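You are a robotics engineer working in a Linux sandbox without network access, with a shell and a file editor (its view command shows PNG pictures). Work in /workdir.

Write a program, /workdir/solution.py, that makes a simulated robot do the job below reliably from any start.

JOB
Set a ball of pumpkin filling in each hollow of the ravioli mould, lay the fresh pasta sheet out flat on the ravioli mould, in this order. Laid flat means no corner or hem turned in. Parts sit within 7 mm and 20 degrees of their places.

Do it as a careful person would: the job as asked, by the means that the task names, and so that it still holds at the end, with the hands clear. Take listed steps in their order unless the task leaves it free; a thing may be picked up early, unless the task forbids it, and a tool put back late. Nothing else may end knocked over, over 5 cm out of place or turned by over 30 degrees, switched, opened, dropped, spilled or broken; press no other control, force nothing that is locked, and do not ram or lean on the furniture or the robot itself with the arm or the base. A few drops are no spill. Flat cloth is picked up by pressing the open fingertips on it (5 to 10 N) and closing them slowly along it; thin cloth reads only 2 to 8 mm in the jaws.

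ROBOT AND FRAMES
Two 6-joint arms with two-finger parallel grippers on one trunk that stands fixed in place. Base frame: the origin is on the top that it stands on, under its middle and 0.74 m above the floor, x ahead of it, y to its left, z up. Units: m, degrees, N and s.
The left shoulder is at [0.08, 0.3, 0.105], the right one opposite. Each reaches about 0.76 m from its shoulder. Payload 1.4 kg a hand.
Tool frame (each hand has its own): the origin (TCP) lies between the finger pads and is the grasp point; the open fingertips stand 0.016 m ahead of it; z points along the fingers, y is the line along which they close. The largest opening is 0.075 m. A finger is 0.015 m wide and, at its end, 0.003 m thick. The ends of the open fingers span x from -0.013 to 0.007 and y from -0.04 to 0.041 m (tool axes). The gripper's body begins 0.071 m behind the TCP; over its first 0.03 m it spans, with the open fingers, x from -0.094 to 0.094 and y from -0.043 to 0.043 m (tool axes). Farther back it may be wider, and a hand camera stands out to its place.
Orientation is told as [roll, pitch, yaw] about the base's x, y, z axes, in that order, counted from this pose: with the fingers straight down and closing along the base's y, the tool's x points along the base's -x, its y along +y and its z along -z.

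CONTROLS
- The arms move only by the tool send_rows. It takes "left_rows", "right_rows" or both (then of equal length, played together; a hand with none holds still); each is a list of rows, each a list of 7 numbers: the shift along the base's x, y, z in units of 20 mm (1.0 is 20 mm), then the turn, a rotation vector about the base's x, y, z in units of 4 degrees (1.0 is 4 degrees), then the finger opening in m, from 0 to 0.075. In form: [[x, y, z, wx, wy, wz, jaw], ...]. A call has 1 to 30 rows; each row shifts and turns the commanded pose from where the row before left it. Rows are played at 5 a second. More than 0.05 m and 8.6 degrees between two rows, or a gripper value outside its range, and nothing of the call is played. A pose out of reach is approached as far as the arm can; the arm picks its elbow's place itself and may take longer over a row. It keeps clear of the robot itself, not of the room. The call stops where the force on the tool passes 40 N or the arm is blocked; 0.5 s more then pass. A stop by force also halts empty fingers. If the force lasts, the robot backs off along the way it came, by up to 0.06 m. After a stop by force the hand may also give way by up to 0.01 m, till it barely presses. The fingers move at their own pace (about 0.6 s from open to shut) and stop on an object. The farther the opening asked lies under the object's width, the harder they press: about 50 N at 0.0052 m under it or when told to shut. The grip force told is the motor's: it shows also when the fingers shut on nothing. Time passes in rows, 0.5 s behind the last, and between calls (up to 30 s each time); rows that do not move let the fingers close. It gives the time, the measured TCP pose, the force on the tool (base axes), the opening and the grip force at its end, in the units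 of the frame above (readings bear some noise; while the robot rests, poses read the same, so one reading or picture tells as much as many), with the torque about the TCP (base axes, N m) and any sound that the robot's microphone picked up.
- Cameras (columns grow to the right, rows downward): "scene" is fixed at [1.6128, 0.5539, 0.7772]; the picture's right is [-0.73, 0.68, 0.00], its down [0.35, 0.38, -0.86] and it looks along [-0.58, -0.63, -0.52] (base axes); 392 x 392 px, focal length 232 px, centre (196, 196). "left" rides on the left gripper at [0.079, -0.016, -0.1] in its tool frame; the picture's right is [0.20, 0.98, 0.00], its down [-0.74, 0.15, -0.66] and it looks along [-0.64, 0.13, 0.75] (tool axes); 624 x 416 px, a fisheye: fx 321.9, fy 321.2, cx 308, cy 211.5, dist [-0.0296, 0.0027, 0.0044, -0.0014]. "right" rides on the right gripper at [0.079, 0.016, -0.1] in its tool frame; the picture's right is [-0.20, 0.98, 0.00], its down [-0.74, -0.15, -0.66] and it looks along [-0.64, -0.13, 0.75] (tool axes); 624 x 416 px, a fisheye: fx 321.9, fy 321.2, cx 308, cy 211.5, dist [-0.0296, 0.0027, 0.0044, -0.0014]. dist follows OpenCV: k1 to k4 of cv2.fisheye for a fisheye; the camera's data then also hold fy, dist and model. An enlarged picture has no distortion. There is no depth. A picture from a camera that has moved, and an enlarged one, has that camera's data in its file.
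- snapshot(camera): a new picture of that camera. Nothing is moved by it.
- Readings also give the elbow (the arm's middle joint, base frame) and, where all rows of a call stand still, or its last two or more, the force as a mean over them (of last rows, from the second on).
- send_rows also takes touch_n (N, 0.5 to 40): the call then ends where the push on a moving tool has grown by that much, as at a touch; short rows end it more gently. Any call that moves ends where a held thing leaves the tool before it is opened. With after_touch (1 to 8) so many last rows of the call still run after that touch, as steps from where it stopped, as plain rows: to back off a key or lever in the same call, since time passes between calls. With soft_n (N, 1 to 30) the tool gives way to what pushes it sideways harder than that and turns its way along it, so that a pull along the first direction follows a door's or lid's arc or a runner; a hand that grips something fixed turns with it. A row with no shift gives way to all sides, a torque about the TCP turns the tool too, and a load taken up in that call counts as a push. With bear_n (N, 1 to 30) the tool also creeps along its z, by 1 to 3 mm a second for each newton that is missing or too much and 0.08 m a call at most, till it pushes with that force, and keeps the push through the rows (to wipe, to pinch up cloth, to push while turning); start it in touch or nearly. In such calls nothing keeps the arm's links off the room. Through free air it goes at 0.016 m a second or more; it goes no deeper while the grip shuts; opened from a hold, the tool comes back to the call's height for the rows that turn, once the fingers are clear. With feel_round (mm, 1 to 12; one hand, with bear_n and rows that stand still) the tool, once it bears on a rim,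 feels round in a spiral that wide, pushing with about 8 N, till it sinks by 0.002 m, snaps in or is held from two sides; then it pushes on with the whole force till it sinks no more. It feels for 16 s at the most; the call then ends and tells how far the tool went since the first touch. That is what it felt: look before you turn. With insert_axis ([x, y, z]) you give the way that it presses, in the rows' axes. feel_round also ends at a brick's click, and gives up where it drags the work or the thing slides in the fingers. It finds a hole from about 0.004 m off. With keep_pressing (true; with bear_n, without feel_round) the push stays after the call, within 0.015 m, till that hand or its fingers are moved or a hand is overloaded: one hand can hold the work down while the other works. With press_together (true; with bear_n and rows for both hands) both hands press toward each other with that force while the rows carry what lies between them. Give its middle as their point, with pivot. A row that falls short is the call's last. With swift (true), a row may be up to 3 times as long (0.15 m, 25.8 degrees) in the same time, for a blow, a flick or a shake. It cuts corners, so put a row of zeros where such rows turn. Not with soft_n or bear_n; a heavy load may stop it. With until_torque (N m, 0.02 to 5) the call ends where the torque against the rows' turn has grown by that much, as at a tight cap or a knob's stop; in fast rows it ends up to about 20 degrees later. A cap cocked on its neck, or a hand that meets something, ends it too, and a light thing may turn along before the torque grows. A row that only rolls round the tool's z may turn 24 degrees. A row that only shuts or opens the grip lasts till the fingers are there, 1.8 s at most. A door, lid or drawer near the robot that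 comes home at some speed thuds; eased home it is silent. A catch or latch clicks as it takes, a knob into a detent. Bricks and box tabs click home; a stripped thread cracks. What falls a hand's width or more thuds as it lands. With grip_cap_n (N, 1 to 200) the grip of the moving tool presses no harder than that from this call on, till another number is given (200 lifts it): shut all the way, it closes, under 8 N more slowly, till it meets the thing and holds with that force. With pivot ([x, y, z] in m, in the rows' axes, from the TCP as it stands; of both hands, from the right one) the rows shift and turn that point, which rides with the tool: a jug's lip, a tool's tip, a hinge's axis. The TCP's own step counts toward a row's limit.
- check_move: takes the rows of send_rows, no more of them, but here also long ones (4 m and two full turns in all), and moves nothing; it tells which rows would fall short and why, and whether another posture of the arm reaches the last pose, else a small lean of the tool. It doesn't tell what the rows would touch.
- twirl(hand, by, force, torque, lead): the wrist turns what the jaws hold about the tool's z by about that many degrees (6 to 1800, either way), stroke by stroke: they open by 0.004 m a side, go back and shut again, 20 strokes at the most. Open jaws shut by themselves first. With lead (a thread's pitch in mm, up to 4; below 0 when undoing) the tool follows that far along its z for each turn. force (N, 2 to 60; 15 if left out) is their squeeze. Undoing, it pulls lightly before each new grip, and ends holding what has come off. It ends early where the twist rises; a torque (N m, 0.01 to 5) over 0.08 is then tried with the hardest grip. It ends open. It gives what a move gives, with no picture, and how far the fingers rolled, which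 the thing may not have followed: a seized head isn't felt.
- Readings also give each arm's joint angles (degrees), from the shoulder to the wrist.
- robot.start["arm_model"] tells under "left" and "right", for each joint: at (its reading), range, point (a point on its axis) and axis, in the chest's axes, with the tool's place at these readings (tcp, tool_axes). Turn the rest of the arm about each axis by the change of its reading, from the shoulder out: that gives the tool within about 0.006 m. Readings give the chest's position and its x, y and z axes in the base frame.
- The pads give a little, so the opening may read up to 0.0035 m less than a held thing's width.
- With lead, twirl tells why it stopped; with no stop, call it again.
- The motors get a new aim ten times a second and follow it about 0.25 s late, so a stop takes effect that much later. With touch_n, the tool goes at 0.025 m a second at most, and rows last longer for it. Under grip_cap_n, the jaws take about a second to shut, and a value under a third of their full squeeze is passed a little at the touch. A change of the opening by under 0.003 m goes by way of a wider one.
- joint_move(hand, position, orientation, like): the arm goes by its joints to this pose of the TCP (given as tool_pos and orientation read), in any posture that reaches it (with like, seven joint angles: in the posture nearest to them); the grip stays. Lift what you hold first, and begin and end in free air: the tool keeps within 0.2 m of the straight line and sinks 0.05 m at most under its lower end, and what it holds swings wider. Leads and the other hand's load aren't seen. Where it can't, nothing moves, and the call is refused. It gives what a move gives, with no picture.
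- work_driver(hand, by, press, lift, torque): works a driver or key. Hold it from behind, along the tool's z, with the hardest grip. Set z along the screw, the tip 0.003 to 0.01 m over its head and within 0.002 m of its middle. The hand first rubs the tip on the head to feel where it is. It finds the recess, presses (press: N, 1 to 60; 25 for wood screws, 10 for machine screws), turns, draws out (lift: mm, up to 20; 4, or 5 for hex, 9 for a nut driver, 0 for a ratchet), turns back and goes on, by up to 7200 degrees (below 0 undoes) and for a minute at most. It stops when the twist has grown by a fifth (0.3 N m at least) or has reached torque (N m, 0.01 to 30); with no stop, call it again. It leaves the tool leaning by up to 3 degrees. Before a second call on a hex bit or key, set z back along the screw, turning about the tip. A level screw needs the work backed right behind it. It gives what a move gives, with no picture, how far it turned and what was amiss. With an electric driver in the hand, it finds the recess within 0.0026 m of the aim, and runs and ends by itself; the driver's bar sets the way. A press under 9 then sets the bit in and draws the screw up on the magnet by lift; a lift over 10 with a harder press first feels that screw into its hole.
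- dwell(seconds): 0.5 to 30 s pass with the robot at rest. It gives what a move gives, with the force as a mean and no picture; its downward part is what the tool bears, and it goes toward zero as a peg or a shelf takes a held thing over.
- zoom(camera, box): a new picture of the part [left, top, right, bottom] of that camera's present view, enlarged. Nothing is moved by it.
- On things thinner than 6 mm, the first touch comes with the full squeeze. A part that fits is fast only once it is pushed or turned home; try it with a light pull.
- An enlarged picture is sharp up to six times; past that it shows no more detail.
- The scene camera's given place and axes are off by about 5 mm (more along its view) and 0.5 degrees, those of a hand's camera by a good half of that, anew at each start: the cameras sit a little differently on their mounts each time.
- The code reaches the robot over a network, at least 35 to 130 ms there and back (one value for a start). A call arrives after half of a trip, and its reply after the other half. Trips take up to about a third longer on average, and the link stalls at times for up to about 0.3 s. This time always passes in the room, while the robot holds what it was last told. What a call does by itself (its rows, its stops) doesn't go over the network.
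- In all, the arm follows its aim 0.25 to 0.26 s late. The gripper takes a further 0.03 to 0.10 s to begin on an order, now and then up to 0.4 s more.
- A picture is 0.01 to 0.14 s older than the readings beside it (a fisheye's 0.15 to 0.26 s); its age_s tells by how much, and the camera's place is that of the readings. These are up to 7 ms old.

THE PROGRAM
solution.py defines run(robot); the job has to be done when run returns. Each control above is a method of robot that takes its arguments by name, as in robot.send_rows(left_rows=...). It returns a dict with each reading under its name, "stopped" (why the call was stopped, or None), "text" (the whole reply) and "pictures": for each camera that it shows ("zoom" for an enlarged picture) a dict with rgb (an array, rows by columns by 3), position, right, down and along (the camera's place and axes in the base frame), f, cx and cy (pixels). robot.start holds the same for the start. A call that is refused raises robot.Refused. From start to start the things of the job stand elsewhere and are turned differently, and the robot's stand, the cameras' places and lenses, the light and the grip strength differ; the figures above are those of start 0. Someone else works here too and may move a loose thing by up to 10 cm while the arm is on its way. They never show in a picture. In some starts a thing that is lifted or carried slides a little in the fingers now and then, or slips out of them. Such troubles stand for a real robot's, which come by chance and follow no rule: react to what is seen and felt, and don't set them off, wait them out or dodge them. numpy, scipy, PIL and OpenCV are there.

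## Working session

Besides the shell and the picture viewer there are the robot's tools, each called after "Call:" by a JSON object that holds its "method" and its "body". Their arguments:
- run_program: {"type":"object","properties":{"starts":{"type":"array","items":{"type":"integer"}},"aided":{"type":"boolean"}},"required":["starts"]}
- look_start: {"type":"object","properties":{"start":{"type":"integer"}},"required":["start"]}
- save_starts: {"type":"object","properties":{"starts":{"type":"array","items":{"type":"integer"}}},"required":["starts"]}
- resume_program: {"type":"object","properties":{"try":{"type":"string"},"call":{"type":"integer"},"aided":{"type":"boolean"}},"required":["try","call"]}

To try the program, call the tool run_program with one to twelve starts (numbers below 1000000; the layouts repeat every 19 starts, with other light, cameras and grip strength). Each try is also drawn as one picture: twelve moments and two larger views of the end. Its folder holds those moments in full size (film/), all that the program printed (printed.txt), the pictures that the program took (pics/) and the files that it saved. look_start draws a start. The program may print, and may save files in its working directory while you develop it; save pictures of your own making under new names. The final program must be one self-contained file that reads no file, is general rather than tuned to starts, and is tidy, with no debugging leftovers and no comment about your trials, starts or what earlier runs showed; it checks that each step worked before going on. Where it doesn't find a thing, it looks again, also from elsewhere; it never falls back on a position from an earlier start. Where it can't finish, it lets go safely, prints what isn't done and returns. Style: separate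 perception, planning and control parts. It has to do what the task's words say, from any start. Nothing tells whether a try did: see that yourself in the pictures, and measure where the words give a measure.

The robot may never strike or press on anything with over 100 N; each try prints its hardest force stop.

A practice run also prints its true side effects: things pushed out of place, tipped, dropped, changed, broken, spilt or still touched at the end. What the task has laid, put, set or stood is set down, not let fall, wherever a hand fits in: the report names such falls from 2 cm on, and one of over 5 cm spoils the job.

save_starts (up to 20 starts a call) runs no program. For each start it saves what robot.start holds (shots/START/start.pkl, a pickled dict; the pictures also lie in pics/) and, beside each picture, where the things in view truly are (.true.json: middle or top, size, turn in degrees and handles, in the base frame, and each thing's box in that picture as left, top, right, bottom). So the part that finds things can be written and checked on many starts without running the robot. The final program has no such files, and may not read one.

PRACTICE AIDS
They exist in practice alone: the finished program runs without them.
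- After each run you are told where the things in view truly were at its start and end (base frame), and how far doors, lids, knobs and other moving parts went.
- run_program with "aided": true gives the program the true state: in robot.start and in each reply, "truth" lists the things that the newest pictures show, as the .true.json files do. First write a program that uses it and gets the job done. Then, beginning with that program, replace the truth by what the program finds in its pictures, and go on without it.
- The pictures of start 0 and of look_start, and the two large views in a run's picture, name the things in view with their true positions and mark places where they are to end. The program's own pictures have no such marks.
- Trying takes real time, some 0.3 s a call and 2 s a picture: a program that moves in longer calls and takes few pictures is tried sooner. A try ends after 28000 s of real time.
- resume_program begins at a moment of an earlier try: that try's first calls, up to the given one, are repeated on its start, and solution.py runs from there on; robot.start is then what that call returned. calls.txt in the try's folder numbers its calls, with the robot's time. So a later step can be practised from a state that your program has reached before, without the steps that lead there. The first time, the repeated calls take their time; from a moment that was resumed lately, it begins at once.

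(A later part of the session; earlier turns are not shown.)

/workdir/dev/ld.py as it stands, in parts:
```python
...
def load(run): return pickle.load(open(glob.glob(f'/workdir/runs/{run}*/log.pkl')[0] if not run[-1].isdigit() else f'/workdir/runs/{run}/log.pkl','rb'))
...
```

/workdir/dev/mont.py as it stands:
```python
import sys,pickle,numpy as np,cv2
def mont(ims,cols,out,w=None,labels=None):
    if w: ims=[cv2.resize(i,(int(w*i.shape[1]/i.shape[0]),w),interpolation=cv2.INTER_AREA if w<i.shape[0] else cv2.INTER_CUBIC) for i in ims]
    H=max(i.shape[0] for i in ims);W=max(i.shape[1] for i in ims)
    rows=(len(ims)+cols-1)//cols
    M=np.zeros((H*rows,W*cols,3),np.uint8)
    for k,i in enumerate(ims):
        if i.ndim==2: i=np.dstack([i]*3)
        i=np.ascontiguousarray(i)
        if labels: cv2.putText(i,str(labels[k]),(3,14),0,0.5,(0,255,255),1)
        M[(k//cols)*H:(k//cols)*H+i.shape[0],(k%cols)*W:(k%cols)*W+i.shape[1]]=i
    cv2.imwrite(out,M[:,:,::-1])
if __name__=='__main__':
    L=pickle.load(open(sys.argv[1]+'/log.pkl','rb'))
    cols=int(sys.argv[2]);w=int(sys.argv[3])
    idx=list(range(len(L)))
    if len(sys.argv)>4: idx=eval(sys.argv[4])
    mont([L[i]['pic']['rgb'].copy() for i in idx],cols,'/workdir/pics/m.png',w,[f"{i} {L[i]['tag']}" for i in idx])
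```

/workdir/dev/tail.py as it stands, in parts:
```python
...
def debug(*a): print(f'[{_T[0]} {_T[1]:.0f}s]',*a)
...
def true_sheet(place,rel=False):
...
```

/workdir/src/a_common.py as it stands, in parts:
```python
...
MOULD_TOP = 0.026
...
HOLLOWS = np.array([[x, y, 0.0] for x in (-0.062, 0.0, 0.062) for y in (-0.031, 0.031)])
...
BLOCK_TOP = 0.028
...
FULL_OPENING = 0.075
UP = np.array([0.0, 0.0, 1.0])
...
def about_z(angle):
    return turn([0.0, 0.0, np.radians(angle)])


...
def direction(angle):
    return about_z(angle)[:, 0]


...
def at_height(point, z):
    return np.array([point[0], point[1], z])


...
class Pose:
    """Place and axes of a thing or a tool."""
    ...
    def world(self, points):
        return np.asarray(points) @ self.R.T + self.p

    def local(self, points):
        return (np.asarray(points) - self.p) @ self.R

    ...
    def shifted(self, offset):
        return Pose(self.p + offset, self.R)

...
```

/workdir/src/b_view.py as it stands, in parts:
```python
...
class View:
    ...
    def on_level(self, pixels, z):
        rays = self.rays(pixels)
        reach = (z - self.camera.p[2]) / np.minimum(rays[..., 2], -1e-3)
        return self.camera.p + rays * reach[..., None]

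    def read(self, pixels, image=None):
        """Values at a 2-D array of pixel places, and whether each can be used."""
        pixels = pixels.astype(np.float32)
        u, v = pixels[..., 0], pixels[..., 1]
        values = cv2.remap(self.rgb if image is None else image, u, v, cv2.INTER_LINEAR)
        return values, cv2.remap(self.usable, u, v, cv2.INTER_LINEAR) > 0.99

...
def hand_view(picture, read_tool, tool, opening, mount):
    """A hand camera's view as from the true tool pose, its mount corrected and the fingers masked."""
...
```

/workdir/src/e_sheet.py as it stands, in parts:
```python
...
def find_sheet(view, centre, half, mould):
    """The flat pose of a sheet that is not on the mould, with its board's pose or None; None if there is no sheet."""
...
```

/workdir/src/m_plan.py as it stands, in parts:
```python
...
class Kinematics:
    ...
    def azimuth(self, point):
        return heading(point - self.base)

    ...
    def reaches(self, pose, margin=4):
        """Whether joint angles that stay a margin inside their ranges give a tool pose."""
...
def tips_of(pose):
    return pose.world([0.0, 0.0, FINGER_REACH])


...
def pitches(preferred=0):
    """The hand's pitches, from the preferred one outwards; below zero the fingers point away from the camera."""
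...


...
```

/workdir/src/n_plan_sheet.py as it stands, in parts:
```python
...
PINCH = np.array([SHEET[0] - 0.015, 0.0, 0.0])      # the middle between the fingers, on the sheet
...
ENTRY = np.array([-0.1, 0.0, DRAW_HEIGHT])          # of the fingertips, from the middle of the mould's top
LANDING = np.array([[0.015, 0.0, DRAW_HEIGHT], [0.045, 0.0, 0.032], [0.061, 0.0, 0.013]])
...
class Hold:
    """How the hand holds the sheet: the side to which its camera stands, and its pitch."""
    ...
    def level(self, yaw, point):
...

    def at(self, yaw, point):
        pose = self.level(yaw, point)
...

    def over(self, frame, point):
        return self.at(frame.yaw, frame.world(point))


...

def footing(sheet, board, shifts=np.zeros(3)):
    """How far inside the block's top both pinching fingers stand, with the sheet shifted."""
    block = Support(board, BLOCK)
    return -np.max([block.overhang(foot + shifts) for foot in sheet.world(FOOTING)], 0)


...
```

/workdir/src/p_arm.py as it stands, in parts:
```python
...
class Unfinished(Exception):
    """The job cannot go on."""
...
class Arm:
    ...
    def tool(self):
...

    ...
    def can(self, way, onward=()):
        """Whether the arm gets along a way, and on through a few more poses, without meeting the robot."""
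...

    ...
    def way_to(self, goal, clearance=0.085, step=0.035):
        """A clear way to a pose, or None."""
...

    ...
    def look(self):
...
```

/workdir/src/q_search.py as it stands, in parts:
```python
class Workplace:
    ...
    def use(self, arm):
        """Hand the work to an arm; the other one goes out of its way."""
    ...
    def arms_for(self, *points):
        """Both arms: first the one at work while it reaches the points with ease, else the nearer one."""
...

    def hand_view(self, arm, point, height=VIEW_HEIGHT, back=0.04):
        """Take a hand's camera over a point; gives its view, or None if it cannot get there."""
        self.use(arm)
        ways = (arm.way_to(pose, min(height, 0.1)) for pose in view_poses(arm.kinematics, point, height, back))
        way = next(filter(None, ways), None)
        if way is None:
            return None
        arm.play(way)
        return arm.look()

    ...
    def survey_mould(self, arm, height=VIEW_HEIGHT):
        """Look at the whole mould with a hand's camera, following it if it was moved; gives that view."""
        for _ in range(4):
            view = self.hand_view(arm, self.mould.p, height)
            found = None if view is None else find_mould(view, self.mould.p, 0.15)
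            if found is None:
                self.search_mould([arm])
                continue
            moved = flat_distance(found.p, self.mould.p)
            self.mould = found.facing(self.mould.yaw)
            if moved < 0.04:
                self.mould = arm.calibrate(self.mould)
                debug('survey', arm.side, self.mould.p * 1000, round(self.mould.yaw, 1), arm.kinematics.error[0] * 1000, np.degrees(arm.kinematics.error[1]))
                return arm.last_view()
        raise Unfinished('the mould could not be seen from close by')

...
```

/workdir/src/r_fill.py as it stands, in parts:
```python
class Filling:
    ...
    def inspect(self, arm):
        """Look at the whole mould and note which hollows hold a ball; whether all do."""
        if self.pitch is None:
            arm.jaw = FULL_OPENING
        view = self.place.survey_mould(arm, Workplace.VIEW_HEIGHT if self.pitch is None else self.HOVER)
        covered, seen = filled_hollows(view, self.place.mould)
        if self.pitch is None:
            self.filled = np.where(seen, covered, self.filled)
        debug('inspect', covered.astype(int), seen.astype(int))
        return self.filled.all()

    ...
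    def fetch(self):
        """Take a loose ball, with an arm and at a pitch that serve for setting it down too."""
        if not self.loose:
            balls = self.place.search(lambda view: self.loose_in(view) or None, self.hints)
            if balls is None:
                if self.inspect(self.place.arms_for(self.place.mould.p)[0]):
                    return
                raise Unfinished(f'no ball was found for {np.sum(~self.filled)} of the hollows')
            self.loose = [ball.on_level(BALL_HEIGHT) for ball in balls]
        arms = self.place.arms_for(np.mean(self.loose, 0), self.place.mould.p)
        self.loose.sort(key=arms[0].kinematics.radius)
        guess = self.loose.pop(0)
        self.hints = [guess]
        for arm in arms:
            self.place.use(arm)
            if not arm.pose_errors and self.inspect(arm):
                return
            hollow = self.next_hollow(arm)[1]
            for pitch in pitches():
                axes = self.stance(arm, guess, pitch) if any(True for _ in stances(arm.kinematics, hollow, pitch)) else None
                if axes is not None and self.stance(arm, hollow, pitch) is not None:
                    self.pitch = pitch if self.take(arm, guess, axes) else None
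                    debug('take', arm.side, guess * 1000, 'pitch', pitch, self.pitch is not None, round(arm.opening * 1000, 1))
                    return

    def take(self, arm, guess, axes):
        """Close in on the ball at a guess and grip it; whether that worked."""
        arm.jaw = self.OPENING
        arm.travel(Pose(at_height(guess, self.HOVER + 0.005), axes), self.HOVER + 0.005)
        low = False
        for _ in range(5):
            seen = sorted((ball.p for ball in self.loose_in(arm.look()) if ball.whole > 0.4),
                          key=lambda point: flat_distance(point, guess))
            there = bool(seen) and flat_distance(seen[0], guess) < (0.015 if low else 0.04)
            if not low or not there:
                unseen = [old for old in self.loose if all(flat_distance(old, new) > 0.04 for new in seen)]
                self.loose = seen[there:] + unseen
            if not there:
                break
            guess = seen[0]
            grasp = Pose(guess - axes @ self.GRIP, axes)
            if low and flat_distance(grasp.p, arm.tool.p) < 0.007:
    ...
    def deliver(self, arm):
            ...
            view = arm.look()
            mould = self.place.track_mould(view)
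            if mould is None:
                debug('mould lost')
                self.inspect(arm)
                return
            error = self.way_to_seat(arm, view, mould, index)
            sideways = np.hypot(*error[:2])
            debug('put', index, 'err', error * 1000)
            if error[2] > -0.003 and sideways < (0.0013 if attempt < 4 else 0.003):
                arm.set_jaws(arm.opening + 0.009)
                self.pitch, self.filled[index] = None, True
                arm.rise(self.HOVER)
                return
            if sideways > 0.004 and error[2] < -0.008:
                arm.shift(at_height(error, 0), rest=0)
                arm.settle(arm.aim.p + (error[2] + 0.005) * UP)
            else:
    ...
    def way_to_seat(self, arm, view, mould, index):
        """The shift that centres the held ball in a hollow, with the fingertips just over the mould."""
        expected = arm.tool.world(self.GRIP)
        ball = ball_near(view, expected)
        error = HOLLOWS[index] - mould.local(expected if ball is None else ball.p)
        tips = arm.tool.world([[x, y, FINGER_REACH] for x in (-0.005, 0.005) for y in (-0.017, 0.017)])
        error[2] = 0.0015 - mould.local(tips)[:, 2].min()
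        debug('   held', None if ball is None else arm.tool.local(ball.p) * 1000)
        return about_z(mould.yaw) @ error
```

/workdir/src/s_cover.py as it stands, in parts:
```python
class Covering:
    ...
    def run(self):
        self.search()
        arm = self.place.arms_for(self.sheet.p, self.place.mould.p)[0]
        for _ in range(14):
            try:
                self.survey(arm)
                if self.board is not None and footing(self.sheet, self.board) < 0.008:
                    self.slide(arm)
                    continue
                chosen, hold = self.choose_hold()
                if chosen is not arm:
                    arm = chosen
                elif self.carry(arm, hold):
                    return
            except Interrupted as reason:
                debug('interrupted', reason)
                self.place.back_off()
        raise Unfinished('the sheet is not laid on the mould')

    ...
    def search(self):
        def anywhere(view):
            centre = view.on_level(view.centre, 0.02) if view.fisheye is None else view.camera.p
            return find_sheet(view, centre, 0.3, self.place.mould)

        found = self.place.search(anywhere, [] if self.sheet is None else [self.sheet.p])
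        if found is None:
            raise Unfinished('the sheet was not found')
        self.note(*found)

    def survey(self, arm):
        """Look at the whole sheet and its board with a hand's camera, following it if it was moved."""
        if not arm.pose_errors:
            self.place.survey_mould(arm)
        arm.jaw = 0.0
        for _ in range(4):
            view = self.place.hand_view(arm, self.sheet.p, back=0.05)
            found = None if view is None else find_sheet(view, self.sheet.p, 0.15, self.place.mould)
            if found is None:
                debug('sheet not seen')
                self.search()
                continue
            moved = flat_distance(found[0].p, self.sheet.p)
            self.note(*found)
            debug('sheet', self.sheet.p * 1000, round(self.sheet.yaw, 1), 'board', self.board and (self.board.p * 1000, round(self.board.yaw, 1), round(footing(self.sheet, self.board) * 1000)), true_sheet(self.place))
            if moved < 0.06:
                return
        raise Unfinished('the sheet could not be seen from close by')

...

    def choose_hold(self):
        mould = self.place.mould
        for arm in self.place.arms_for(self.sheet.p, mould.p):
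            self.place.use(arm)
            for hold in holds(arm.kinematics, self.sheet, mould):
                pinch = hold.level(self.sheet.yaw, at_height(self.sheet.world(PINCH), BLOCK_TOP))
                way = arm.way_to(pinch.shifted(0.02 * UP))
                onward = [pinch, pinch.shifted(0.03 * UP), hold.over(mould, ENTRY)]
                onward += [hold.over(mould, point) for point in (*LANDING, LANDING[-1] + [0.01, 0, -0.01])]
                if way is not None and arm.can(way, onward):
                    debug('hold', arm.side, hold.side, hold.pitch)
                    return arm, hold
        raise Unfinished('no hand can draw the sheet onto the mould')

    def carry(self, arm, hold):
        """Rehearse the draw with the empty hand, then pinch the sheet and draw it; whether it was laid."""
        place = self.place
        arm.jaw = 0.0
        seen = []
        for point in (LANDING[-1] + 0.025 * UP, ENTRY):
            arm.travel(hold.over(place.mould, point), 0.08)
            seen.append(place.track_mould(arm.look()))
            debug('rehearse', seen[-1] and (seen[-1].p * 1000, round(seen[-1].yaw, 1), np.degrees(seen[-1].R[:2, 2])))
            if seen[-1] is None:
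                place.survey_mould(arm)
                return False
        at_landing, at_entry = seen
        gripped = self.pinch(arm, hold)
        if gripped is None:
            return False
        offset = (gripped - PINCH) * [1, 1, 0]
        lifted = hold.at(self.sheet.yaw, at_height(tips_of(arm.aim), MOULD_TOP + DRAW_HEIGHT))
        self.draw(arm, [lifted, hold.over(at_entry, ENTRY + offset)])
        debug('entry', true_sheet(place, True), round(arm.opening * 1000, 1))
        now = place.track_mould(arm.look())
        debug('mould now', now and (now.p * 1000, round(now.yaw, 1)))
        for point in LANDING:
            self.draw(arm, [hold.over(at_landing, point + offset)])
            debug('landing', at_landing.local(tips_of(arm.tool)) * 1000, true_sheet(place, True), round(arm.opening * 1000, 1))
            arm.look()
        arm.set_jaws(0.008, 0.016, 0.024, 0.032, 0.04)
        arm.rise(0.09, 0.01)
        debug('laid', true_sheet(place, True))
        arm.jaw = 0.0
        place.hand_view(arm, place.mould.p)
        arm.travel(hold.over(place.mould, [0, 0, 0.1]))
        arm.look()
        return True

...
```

View /workdir/pics/m.png

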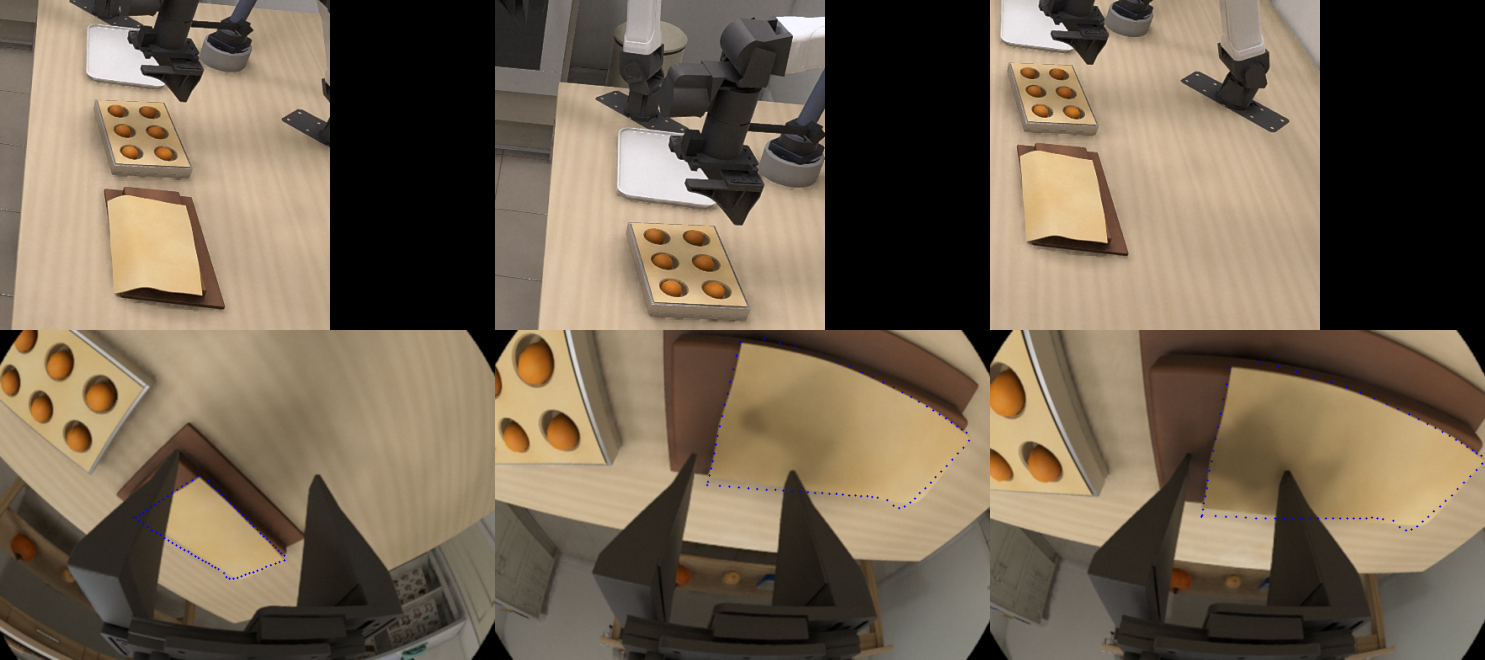

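```bash
cd /workdir; cat > dev/sub.py <<'E'
def sub(f,a,b):
    f='/workdir/src/'+f if '/' not in f else f
    s=open(f).read();assert s.count(a)==1,(f,s.count(a),a);open(f,'w').write(s.replace(a,b))
def between(f,a,b,new):
    f='/workdir/src/'+f if '/' not in f else f
    s=open(f).read();i=s.index(a);j=s.index(b,i) if b else len(s);open(f,'w').write(s[:i]+new+s[j:])
E
python3 - <<'E'
exec(open('dev/sub.py').read())
sub('b_view.py','''    def read(self, pixels''','''    def middle(self):
        """The point of the table in the middle of the picture."""
        return self.on_level(np.array(self.usable.shape[::-1]) / 2, 0.0)

    def read(self, pixels''')
between('s_cover.py','        def anywhere(view):','        if found is None:','''        found = self.place.search(lambda view: find_sheet(view, view.middle(), 0.3, self.place.mould),
                                  [] if self.sheet is None else [self.sheet.p])
''')
between('n_plan_sheet.py','    def over(self, frame','def footing','''    def over(self, mould, point):
        """The pose for a point over the mould; leaning fingers stand aside, as the sheet hangs their way."""
        fingers = self.at(mould.yaw, mould.world(point)).R[:, 2] @ mould.R
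        return self.at(mould.yaw, mould.world(point + [0.0, 0.6 * point[2] * fingers[1] / fingers[2], 0.0]))


def taking_holds(kinematics, side, sheet):
    """Holds with which an arm can pinch the sheet with both fingertips level, the most upright first."""
    spot = at_height(sheet.world(PINCH), BLOCK_TOP)
    spot += 0.01 * direction(kinematics.azimuth(spot))
    holds = (Hold(kinematics, side, pitch) for pitch in pitches())
    return (hold for hold in holds
            if all(kinematics.reaches(hold.level(sheet.yaw, spot + z * UP)) for z in (0.03, -0.01)))


def laying_holds(kinematics, side, mould):
    """Holds with which an arm can draw the sheet over the mould, the most upright first."""
    holds = (Hold(kinematics, side, pitch) for pitch in pitches())
    return (hold for hold in holds
            if all(kinematics.reaches(pose, 3) and pose.R[2, 2] < -0.75
                   for pose in (hold.over(mould, point) for point in (ENTRY, LANDING[-1]))))


''')
between('s_cover.py','    def choose_hold','    def carry','''    def choose_holds(self):
        """An arm, and its holds for taking and for laying the sheet, that keep it clear of the robot."""
        mould = self.place.mould
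        for arm in self.place.arms_for(self.sheet.p, mould.p):
            self.place.use(arm)
            for side in (-1, 1):
                for taking in taking_holds(arm.kinematics, side, self.sheet):
                    pinch = taking.level(self.sheet.yaw, at_height(self.sheet.world(PINCH), BLOCK_TOP - 0.005))
                    way = arm.way_to(pinch.shifted(0.03 * UP))
                    if way is None or not arm.can(way, [pinch]):
                        continue
                    for laying in laying_holds(arm.kinematics, side, mould):
                        points = (ENTRY, *LANDING, LANDING[-1] + [0.01, 0.0, -0.01])
                        if arm.can(way, [laying.over(mould, point) for point in points]):
                            debug('hold', arm.side, side, taking.pitch, laying.pitch)
                            return arm, taking, laying
                    break
        raise Unfinished('no hand can draw the sheet onto the mould')

''')
sub('s_cover.py','chosen, hold = self.choose_hold()','chosen, taking, laying = self.choose_holds()')
sub('s_cover.py','self.carry(arm, hold):','self.carry(arm, taking, laying):')
sub('s_cover.py','def carry(self, arm, hold):','def carry(self, arm, taking, hold):')
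sub('s_cover.py','gripped = self.pinch(arm, hold)','gripped = self.pinch(arm, taking)')
sub('s_cover.py','lifted = hold.at(','lifted = taking.at(')
sub('s_cover.py',"""            debug('rehearse', seen[-1] and (seen[-1].p * 1000, round(seen[-1].yaw, 1), np.degrees(seen[-1].R[:2, 2])))
""","")
sub('s_cover.py',"""        debug('mould now', now and (now.p * 1000, round(now.yaw, 1)))
""","""        debug('mould now', now and at_entry.local(now.p) * 1000, 'landing', at_entry.local(at_landing.p) * 1000)
""")
sub('s_cover.py',"""            debug('landing', at_landing.local(tips_of(arm.tool)) * 1000, true_sheet(place, True), round(arm.opening * 1000, 1))
            arm.look()
""","""            arm.look()
        debug('landing', at_landing.local(tips_of(arm.tool)) * 1000, true_sheet(place, True), round(arm.opening * 1000, 1))
""")
sub('r_fill.py',"""        debug('   held', None if ball is None else arm.tool.local(ball.p) * 1000)
""","""        if ball is None: debug('   held ball not seen')
""")
sub('r_fill.py',"""            debug('put', index, 'err', error * 1000)
""","""            if attempt > 2: debug('put', index, 'err', error * 1000)
""")
sub('r_fill.py',"""debug('take', arm.side, guess * 1000, 'pitch', pitch, self.pitch is not None, round(arm.opening * 1000, 1))""","""if self.pitch is None: debug('take failed', arm.side, guess * 1000, 'pitch', pitch, round(arm.opening * 1000, 1))""")
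sub('r_fill.py',"""debug('inspect', covered.astype(int), seen.astype(int))""","""if covered.any() or not seen.all(): debug('inspect', covered.astype(int), seen.astype(int), true_balls(self.place))""")
sub('r_fill.py',"arm.jaw = FULL_OPENING\n","arm.jaw = 0.0 if arm.mount_errors else FULL_OPENING\n")
sub('q_search.py',"""debug('survey', arm.side, self.mould.p * 1000, round(self.mould.yaw, 1), arm.kinematics.error[0] * 1000, np.degrees(arm.kinematics.error[1]))""","""debug('survey', arm.side, self.mould.p * 1000, round(self.mould.yaw, 1))""")
sub('q_search.py',"view = self.hand_view(arm, self.mould.p, height)","view = self.hand_view(arm, self.mould.p, height)")
sub('q_search.py',"height=VIEW_HEIGHT, back=0.04","height=VIEW_HEIGHT, back=0.025")
sub('s_cover.py',"self.place.hand_view(arm, self.sheet.p, back=0.05)","self.place.hand_view(arm, self.sheet.p, back=0.06)")
E
cat >> dev/tail.py <<'E'
def true_balls(place):
    T=place.robot.truth or [];ms=[t for t in T if t['name']=='ravioli mould' and 'centre' in t]
    if not ms: return ''
    m=Pose(at_height(ms[0]['centre'],MOULD_TOP),about_z(ms[0]['yaw']));o=[]
    for b in T:
        if b['name']!='pumpkin filling ball': continue
        d=m.local(np.array(b['centre']))-HOLLOWS;d=d[np.linalg.norm(d[:,:2],axis=1).argmin()]*1000
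        if np.hypot(*d[:2])<25: o.append(f"{d[0]:.0f},{d[1]:.0f},z{d[2]+26:.0f},t{b.get('tilt')}")
    return ' '.join(o)
E
dev/build.sh
```

```text
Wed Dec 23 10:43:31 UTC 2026
```

Call:
{"method": "run_program", "body": {"starts": [9,12], "aided": true}}

```text
start 9: the program crashed; ended at 255 s after 245 calls; force stops 0; side effects: none; picture: runs/017_start9/film.png
truly, at the start (base frame, m): ravioli mould middle [0.213, 0.207, 0.013], turned -80.0 degrees; pumpkin filling ball middle [0.09, 0.589, 0.018], turned -87.0 degrees; pumpkin filling ball middle [0.092, 0.518, 0.018], turned -134.0 degrees; pumpkin filling ball middle [0.085, 0.453, 0.018], turned 105.0 degrees; pumpkin filling ball middle [0.165, 0.581, 0.018], turned 172.0 degrees; pumpkin filling ball middle [0.165, 0.518, 0.018], turned 51.0 degrees; pumpkin filling ball middle [0.159, 0.452, 0.018], turned -95.0 degrees; fresh pasta sheet middle [0.131, -0.075, 0.023], its own corners [[0.07, 0.02, 0.001], [0.072, -0.17, 0.003], [0.193, -0.166, 0.029], [0.193, 0.018, 0.029]], 99% lying open; ravioli mould top [0.213, 0.207, 0.026], turned -80.0 degrees; pasta board middle [0.162, -0.072, 0.014], turned -94.0 degrees; white platter middle [0.126, 0.518, 0.006], turned -92.0 degrees
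truly, at the end (base frame, m): ravioli mould middle [0.213, 0.207, 0.013], turned -80.0 degrees; pumpkin filling ball middle [0.171, 0.264, 0.021], turned 11.0 degrees; fresh pasta sheet middle [0.222, 0.206, 0.032], its own corners [[0.132, 0.277, 0.027], [0.188, 0.098, 0.025], [0.309, 0.139, 0.02], [0.25, 0.309, 0.027]], 99% lying open; ravioli mould top [0.213, 0.207, 0.026], turned -80.0 degrees; pasta board middle [0.162, -0.072, 0.014], turned -94.0 degrees; white platter middle [0.126, 0.518, 0.006], turned -92.0 degrees
[7 8s] survey left [216.  211.3  26. ] 99.7
[106 86s] put 4 err [ 0.1 -0.3  0.6]
[172 158s] survey left [215.7 211.   26. ] 99.8
[172 158s] inspect [1 1 0 1 1 1] [1 1 0 1 1 1] -0,1,z21,t0 -2,-0,z21,t0 -0,0,z21,t0 -1,1,z21,t0 -1,-0,z21,t0 -1,-0,z21,t0
[189 178s] sheet [140.7 -74.4  20. ] 87.8 board (array([174.4, -72. ,  28. ]), 86.2, -1) TRUE [131,-75,23] 90.3 hem [132,19,15] board [162,-72] -94.0
[194 185s] slide [ 178.  -145.8   29.4] [  8. -20.   0.] True [ 176.1 -144.3   36.9] [-1.8  1.5  4.5] [-0.2 -2.7  9.9]
[195 187s] slid [ 178.8 -151.3   36.5] [-8.7 18.2  4.3] [-1.9  6.5  7.4]
[199 191s] sheet [140.4 -82.9  20. ] 88.6 board (array([172.3, -72.5,  28. ]), 86.0, 7) TRUE [133,-83,24] 90.6 hem [133,10,15] board [162,-72] -94.0
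[204 198s] slide [ 189.2 -134.1   29.4] [  8. -12.   0.] True [ 186.7 -132.1   36.3] [-2.5  2.   3.9] [ 0.6 -2.5 11.3]
[205 199s] slid [ 189.3 -134.4   36.3] [-10.2  15.    4. ] [-3.6  5.9  4.9]
[209 203s] sheet [142.1 -85.1  20. ] 88.0 board (array([173. , -72.6,  28. ]), 86.1, 9) TRUE [134,-85,24] 90.5 hem [134,8,15] board [162,-72] -94.0
[212 203s] hold left -1 0 0
[221 216s]    hem [2.3 3.9 0. ] 0.3 0.54
[227 221s]    hem [-1.2  4.5  0. ] 0.5 0.89
[227 221s] touch -3.2 [82.6 -3.6 12.6] -0.4 [-1.4  1.6  6.2] [ 1.9  2.2 14.7]
[229 235s] pinched 3.0
[231 241s] entry TRUE [-120,-12,15] [[-60,56,69],[-183,24,12],[-171,-93,-25],[-68,-44,68]] 0.57 2.6
[232 241s] mould now None landing [ 0.   3.9 -1.6]
[239 249s] landing [65.7 -2.1 12.5] TRUE [-2,-8,7] [[85,62,1],[-102,43,-1],[-82,-82,-5],[88,-50,5]] 0.94 2.6
[242 253s] laid TRUE [-3,-9,6] [[83,68,1],[-103,44,-1],[-84,-83,-6],[94,-54,1]] 0.99
CRASH ValueError('matmul: Input operand 1 has a mismatch in its core dimension 0, with gufunc signature (n?,k),(k,m?)->(n?,m?) (size 3 is different from 6)') [('run', 1512), ('run', 1349), ('carry', 1452), ('over', 852), ('world', 109)]

start 12: the program crashed; ended at 430 s after 380 calls; force stops 0; side effects: none; picture: runs/017_start12/film.png
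truly, at the start (base frame, m): ravioli mould middle [0.38, 0.093, 0.013], turned 32.0 degrees; pumpkin filling ball middle [0.25, -0.099, 0.018], turned -114.0 degrees; fresh pasta sheet middle [0.597, 0.287, 0.016], its own corners [[0.576, 0.177, 0.001], [0.71, 0.312, 0.007], [0.617, 0.393, 0.029], [0.487, 0.266, 0.022]], 96% lying open; ravioli mould top [0.38, 0.093, 0.026], turned 32.0 degrees; pasta board middle [0.578, 0.351, 0.014], turned 18.0 degrees; white platter middle [0.177, -0.124, 0.006], turned 49.0 degrees
truly, at the end (base frame, m): ravioli mould middle [0.378, 0.092, 0.013], turned 31.0 degrees; pumpkin filling ball middle [0.447, 0.097, 0.021], turned 105.0 degrees; pumpkin filling ball middle [0.395, 0.064, 0.021], turned 42.0 degrees; pumpkin filling ball middle [0.343, 0.032, 0.021], turned -7.0 degrees; fresh pasta sheet middle [0.368, 0.109, 0.031], its own corners [[0.358, 0.011, 0.028], [0.473, 0.149, 0.023], [0.37, 0.212, 0.001], [0.271, 0.068, 0.024]], 92% lying open; ravioli mould top [0.378, 0.092, 0.026], turned 31.0 degrees; white platter middle [0.177, -0.124, 0.006], turned 49.0 degrees; pasta board middle [0.578, 0.351, 0.014], turned 18.0 degrees
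  -2.  -1.3]
[238 249s] sheet [604.9 348.   20. ] -152.3 board (array([580.4, 348.6,  28. ]), 21.3, 17) TRUE [626,354,25] -150.7 hem [545,310,15] board [578,351] 18.0
[243 249s] hold left 1 -16 0
[252 265s]    hem [-4.4 -4.7  0. ] 9.3 0.32
[255 269s] sheet [628.3 363.3  20. ] -146.3 board (array([605.4, 362.9,  28. ]), 21.3, 15) TRUE [626,354,25] -150.7 hem [545,310,15] board [578,351] 18.0
[260 269s] hold left 1 -24 0
[269 285s]    hem [7.4 0.2 0. ] 0.6 0.53
[275 290s]    hem [-0.1 -2.9  0. ] -1.8 0.38
[278 294s] sheet [629.5 361.2  20. ] -146.3 board (array([596.4, 356. ,  28. ]), 20.4, 15) TRUE [626,354,25] -150.5 hem [546,310,15] board [578,351] 18.0
[283 294s] hold left 1 -24 0
[292 312s]    hem [ 7.2 -3.6  0. ] -0.8 0.43
[295 316s] sheet [629.7 361.2  20. ] -146.6 board (array([577.8, 349.2,  28. ]), 20.2, 15) TRUE [626,354,25] -150.5 hem [546,310,15] board [578,351] 18.0
[300 316s] hold left 1 -24 0
[309 335s]    hem [ 8.1 -5.3  0. ] -0.3 0.45
[312 338s] sheet [629.8 361.3  20. ] -146.3 board (array([627.1, 367.6,  28. ]), 20.5, -3) TRUE [626,354,25] -150.5 hem [546,310,15] board [578,351] 18.0
[320 350s] slide [688.  418.2  29.4] [14.4 14.4  0. ] True [689.8 417.7  28.8] [ 1.7 -0.4  5.3] [-0.8  0.1  1.5]
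[321 352s] slid [705.7 434.9  27.4] [-0.3 -1.3  4. ] [-4.8 -1.2 -0.5]
[325 358s] sheet [601.4 347.5  20. ] -154.8 board (array([580.1, 347.7,  28. ]), 21.4, 14) TRUE [629,355,24] -151.2 hem [548,312,15] board [578,351] 18.0
[330 358s] hold left 1 -16 0
[339 376s]    hem [ 8.5 -0.1  0. ] 10.6 0.34
[342 380s] sheet [631.7 363.8  20. ] -147.4 board (array([579.3, 351.3,  28. ]), 21.7, 18) TRUE [629,355,24] -151.2 hem [548,312,15] board [578,351] 18.0
[347 380s] hold left 1 -24 0
[356 398s]    hem [ 6.2 -0.3  0. ] 1.0 0.6
[361 402s]    hem [ 0.1 -2.7  0. ] -1.4 0.52
[361 402s] touch -3.8 [77.9  2.6 13.2] 0.9 [0.5 2.8 3.8] [0.  0.8 1.9]
[363 408s] pinched 2.9
[366 416s] entry TRUE [-131,-17,23] [[-77,50,43],[-205,25,-25],[-180,-100,-16],[-77,-49,90]] 0.57 2.9
[367 416s] mould now [ 1.5  0.8 -0.3] landing [  1.7 -14.4   2.1]
[374 424s] landing [54.9  1.2 17. ] TRUE [-2,-20,8] [[59,51,1],[-110,1,-3],[-55,-107,-25],[84,-40,39]] 0.85 2.9
[377 428s] laid TRUE [0,-20,5] [[59,59,2],[-111,0,-3],[-55,-107,-25],[104,-35,-2]] 0.92
CRASH ValueError('matmul: Input operand 1 has a mismatch in its core dimension 0, with gufunc signature (n?,k),(k,m?)->(n?,m?) (size 3 is different from 6)') [('run', 1512), ('run', 1349), ('carry', 1452), ('over', 852), ('world', 109)]
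```

```bash
cd /workdir; cut -c1-220 runs/017_start12/printed.txt | head -24; python3 dev/mont.py runs/017_start12 4 250 "[i for i in range(len(L))][-16:]"
```

```text
[7 8s] survey left [379.4  96.2  26. ] 36.3
[167 159s] survey left [377.8  93.9  26.1] 35.9
[167 159s] inspect [1 1 1 1 1 1] [1 1 1 1 1 1] -0,-0,z21,t0 0,-2,z21,t0 1,0,z21,t0 1,-2,z21,t0 1,-1,z21,t0 1,-0,z21,t0
[171 164s] sheet [599.9 288.6  20. ] -130.0 board (array([571.8, 348.4,  28. ]), -158.2, -71) TRUE [597,287,16] -135.2 hem [532,222,12] board [578,351] 18.0
[177 172s] slide [571.2 332.2  29.4] [-11.1  48.8   0. ] True [568.5 333.6  32. ] [-2.5  1.3  2.6] [3.4 0.2 8.1]
[178 175s] slid [563.5 379.5  32.7] [ 4.1 -5.9  3.2] [ 4.2 -2.2  4.5]
[182 179s] sheet [585.5 324.   20. ] -138.4 board (array([574.5, 350.6,  28. ]), 22.0, -19) TRUE [586,321,24] -143.7 hem [512,266,15] board [578,351] 18.0
[188 185s] slide [568.9 342.7  29.4] [ 0. 44.  0.] True [567.7 342.2  32.4] [-1.2 -0.5  3. ] [ 2.9 -0.2  6.4]
[189 188s] slid [571.5 386.1  32.4] [ 2.4 -5.4  2.9] [-3.8 -2.9  2.1]
[193 192s] sheet [587.  360.6  20. ] -149.7 board (array([581. , 355.8,  28. ]), 22.4, 2) TRUE [586,356,28] -153.4 hem [504,313,22] board [578,351] 18.0
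[199 200s] slide [663.3 358.9  29.4] [16.  0.  0.] True [666.1 357.9  35.2] [ 2.6 -0.8  5.6] [1.6 1.6 7.2]
[200 202s] slid [687.3 356.9  35.5] [ 2.8 -1.8  5.9] [-7.3 -0.1  3.4]
[204 208s] sheet [613.2 358.6  20. ] -148.8 board (array([595.4, 357. ,  28. ]), 21.5, 13) TRUE [610,353,27] -151.6 hem [528,310,15] board [578,351] 18.0
[209 208s] hold left 1 -20 0
[218 223s]    hem [ 6.4 -4.   0. ] 2.0 0.54
[224 229s]    hem [ 0.  -2.1  0. ] -0.2 0.41
[227 233s] sheet [612.7 358.2  20. ] -147.1 board (array([619.1, 365.7,  28. ]), 21.1, -12) TRUE [611,353,27] -151.6 hem [528,310,15] board [578,351] 18.0
[233 242s] slide [679.7 383.6  29.4] [28. 12.  0.] True [682.4 384.1  35.7] [2.5 0.6 6.1] [-5.2 -1.1  4.3]
[234 244s] slid [712.3 396.   31.1] [ 0.  -1.5  1.7] [-5.  -2.  -1.3]
[238 249s] sheet [604.9 348.   20. ] -152.3 board (array([580.4, 348.6,  28. ]), 21.3, 17) TRUE [626,354,25] -150.7 hem [545,310,15] board [578,351] 18.0
[243 249s] hold left 1 -16 0
[252 265s]    hem [-4.4 -4.7  0. ] 9.3 0.32
[255 269s] sheet [628.3 363.3  20. ] -146.3 board (array([605.4, 362.9,  28. ]), 21.3, 15) TRUE [626,354,25] -150.7 hem [545,310,15] board [578,351] 18.0
[260 269s] hold left 1 -24 0
```

View /workdir/pics/m.png

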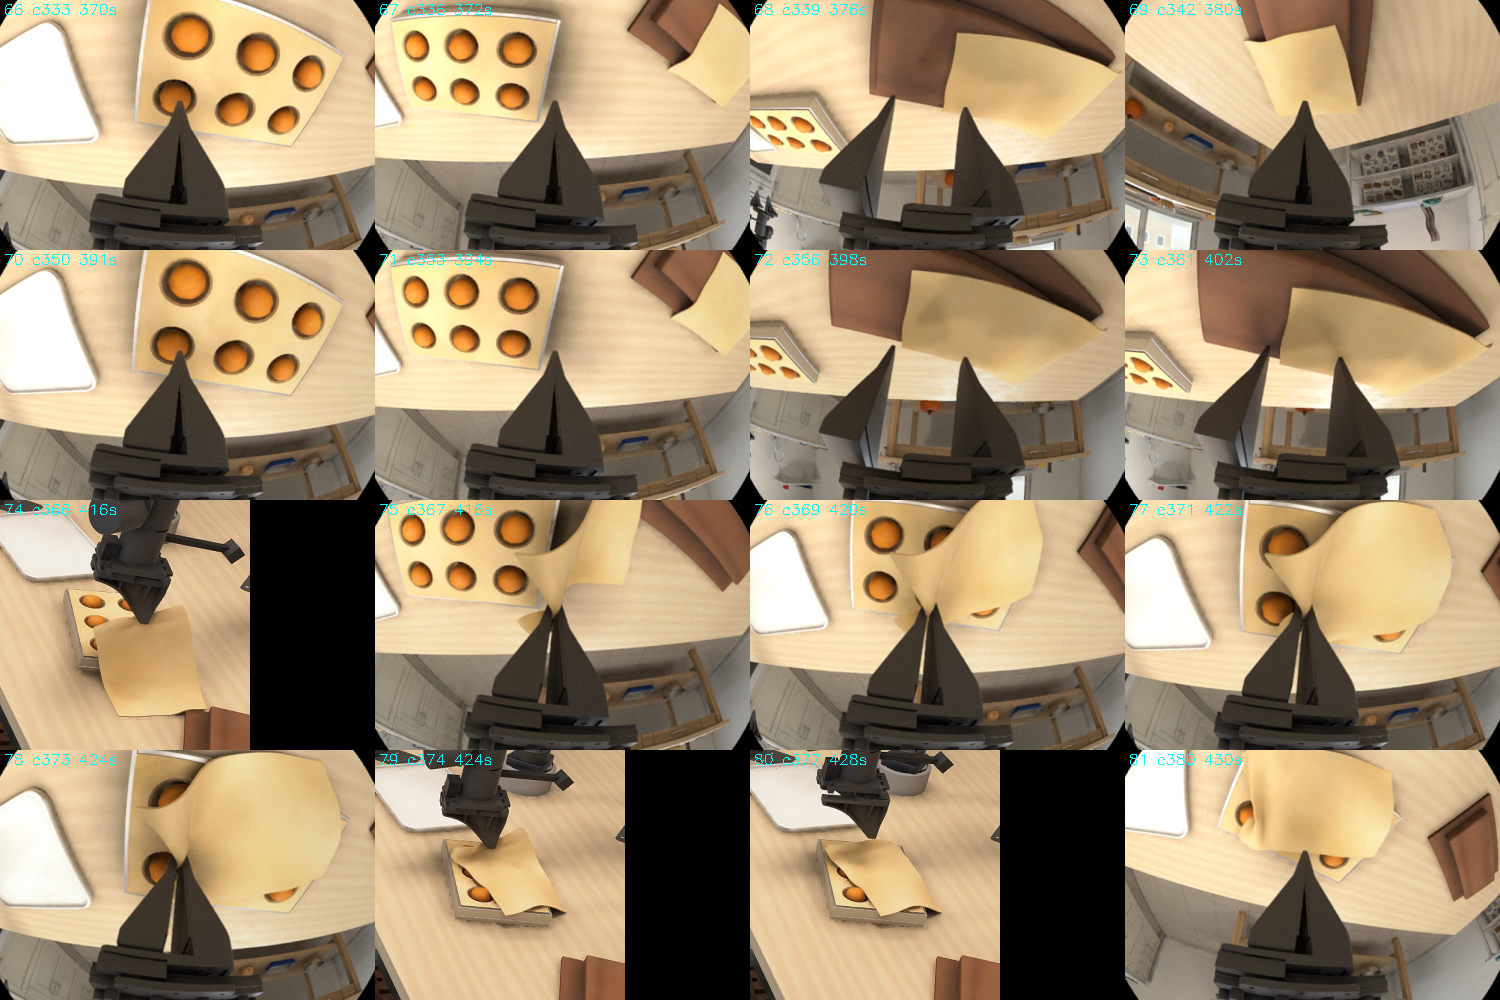

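```bash
cd /workdir; cut -c1-150 runs/011_start5/printed.txt | head -12; cut -c1-150 runs/011_start7/printed.txt | head -11; python3 - <<'E'
exec(open('/workdir/dev/ld.py').read())
A=load('011_start5');B=load('011_start7')
ims=[e['pic']['rgb'].copy() for e in A if e['cam']=='scene'][:7]+[e['pic']['rgb'].copy() for e in B if e['cam']=='scene'][:7]
mont(ims,7,'pics/m.png',230)
E
```

```text
[0 0s] hang
[9 18s] close p [550.6 233.9  42.8] lag [4.5 3.5 5.7] w 3.0
[10 19s] lift p [546.9 232.6  60.7] lag [0.8 2.2 0.7] w 3.0
[13 25s] up sheet [519. 186. 174.] [[530,136,247],[560,114,99],[507,229,74],[453,203,213]] 0.18
[15 28s] lay sheet [100.8 -12.7 144. ] [[86,-62,220],[98,-95,68],[116,31,44],[60,47,191]] 0.16
[17 31s] lay sheet [37.5  2.5 65. ] [[22,-60,124],[30,-71,1],[-5,53,1],[-5,50,122]] 0.26
[19 34s] lay sheet [ 5.2  2.9 33. ] [[-44,-57,73],[29,-71,1],[-7,53,1],[-61,56,69]] 0.53
[21 37s] lay sheet [-27.5   4.2  12. ] [[-89,-58,30],[2,-68,1],[-24,60,1],[-105,55,23]] 0.63
[23 38s] lay sheet [-32.8   3.5   6. ] [[-102,-57,13],[-1,-67,1],[-28,60,1],[-113,54,3]] 0.67
[27 42s] open sheet [-32.   4.   4.] [[-104,-59,-3],[1,-67,1],[-28,60,1],[-112,57,-8]] 0.71
[29 46s] press p [417.8 120.5  49.2] lag [-1.2  0.4  2.2] w 0.0
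[30 47s] dragged p [422.4 129.   48. ] lag [-1.5  0.1  1. ] w 0.0
[0 0s] drag110
[11 20s] close p [546.9 236.6  45.5] lag [4.6 4.7 5.2] w 5.8
[12 21s] lift p [543.5 232.8  63.2] lag [1.2 0.9 3.2] w 3.1
[15 24s] up sheet [566. 235.  78.] [[528,172,133],[651,201,15],[596,316,29],[489,231,120]] 0.62
[17 28s] lay sheet [109.8  -7.6  43. ] [[49,-31,102],[143,-87,-25],[169,40,-25],[56,40,98]] 0.49
[19 31s] lay sheet [59.3 -4.2 48. ] [[-13,-43,97],[115,-75,-22],[117,55,-23],[-10,41,100]] 0.62
[21 33s] lay sheet [ 5.7 -2.2 47. ] [[-61,-38,97],[70,-72,1],[70,57,1],[-57,41,103]] 0.62
[23 37s] lay sheet [-18.5  -1.7   7. ] [[-111,-43,16],[68,-73,1],[73,57,1],[-104,46,16]] 0.91
[25 38s] lay sheet [-14.6  -2.9   2. ] [[-112,-51,-7],[75,-73,1],[79,56,1],[-104,54,0]] 0.97
[29 42s] open sheet [-15.4  -2.4   2. ] [[-113,-54,-7],[75,-74,1],[79,56,1],[-104,60,0]] 0.99
[31 45s] press p [412.5  92.4  49.1] lag [-1.1 -0.6  2.1] w 0.0
```

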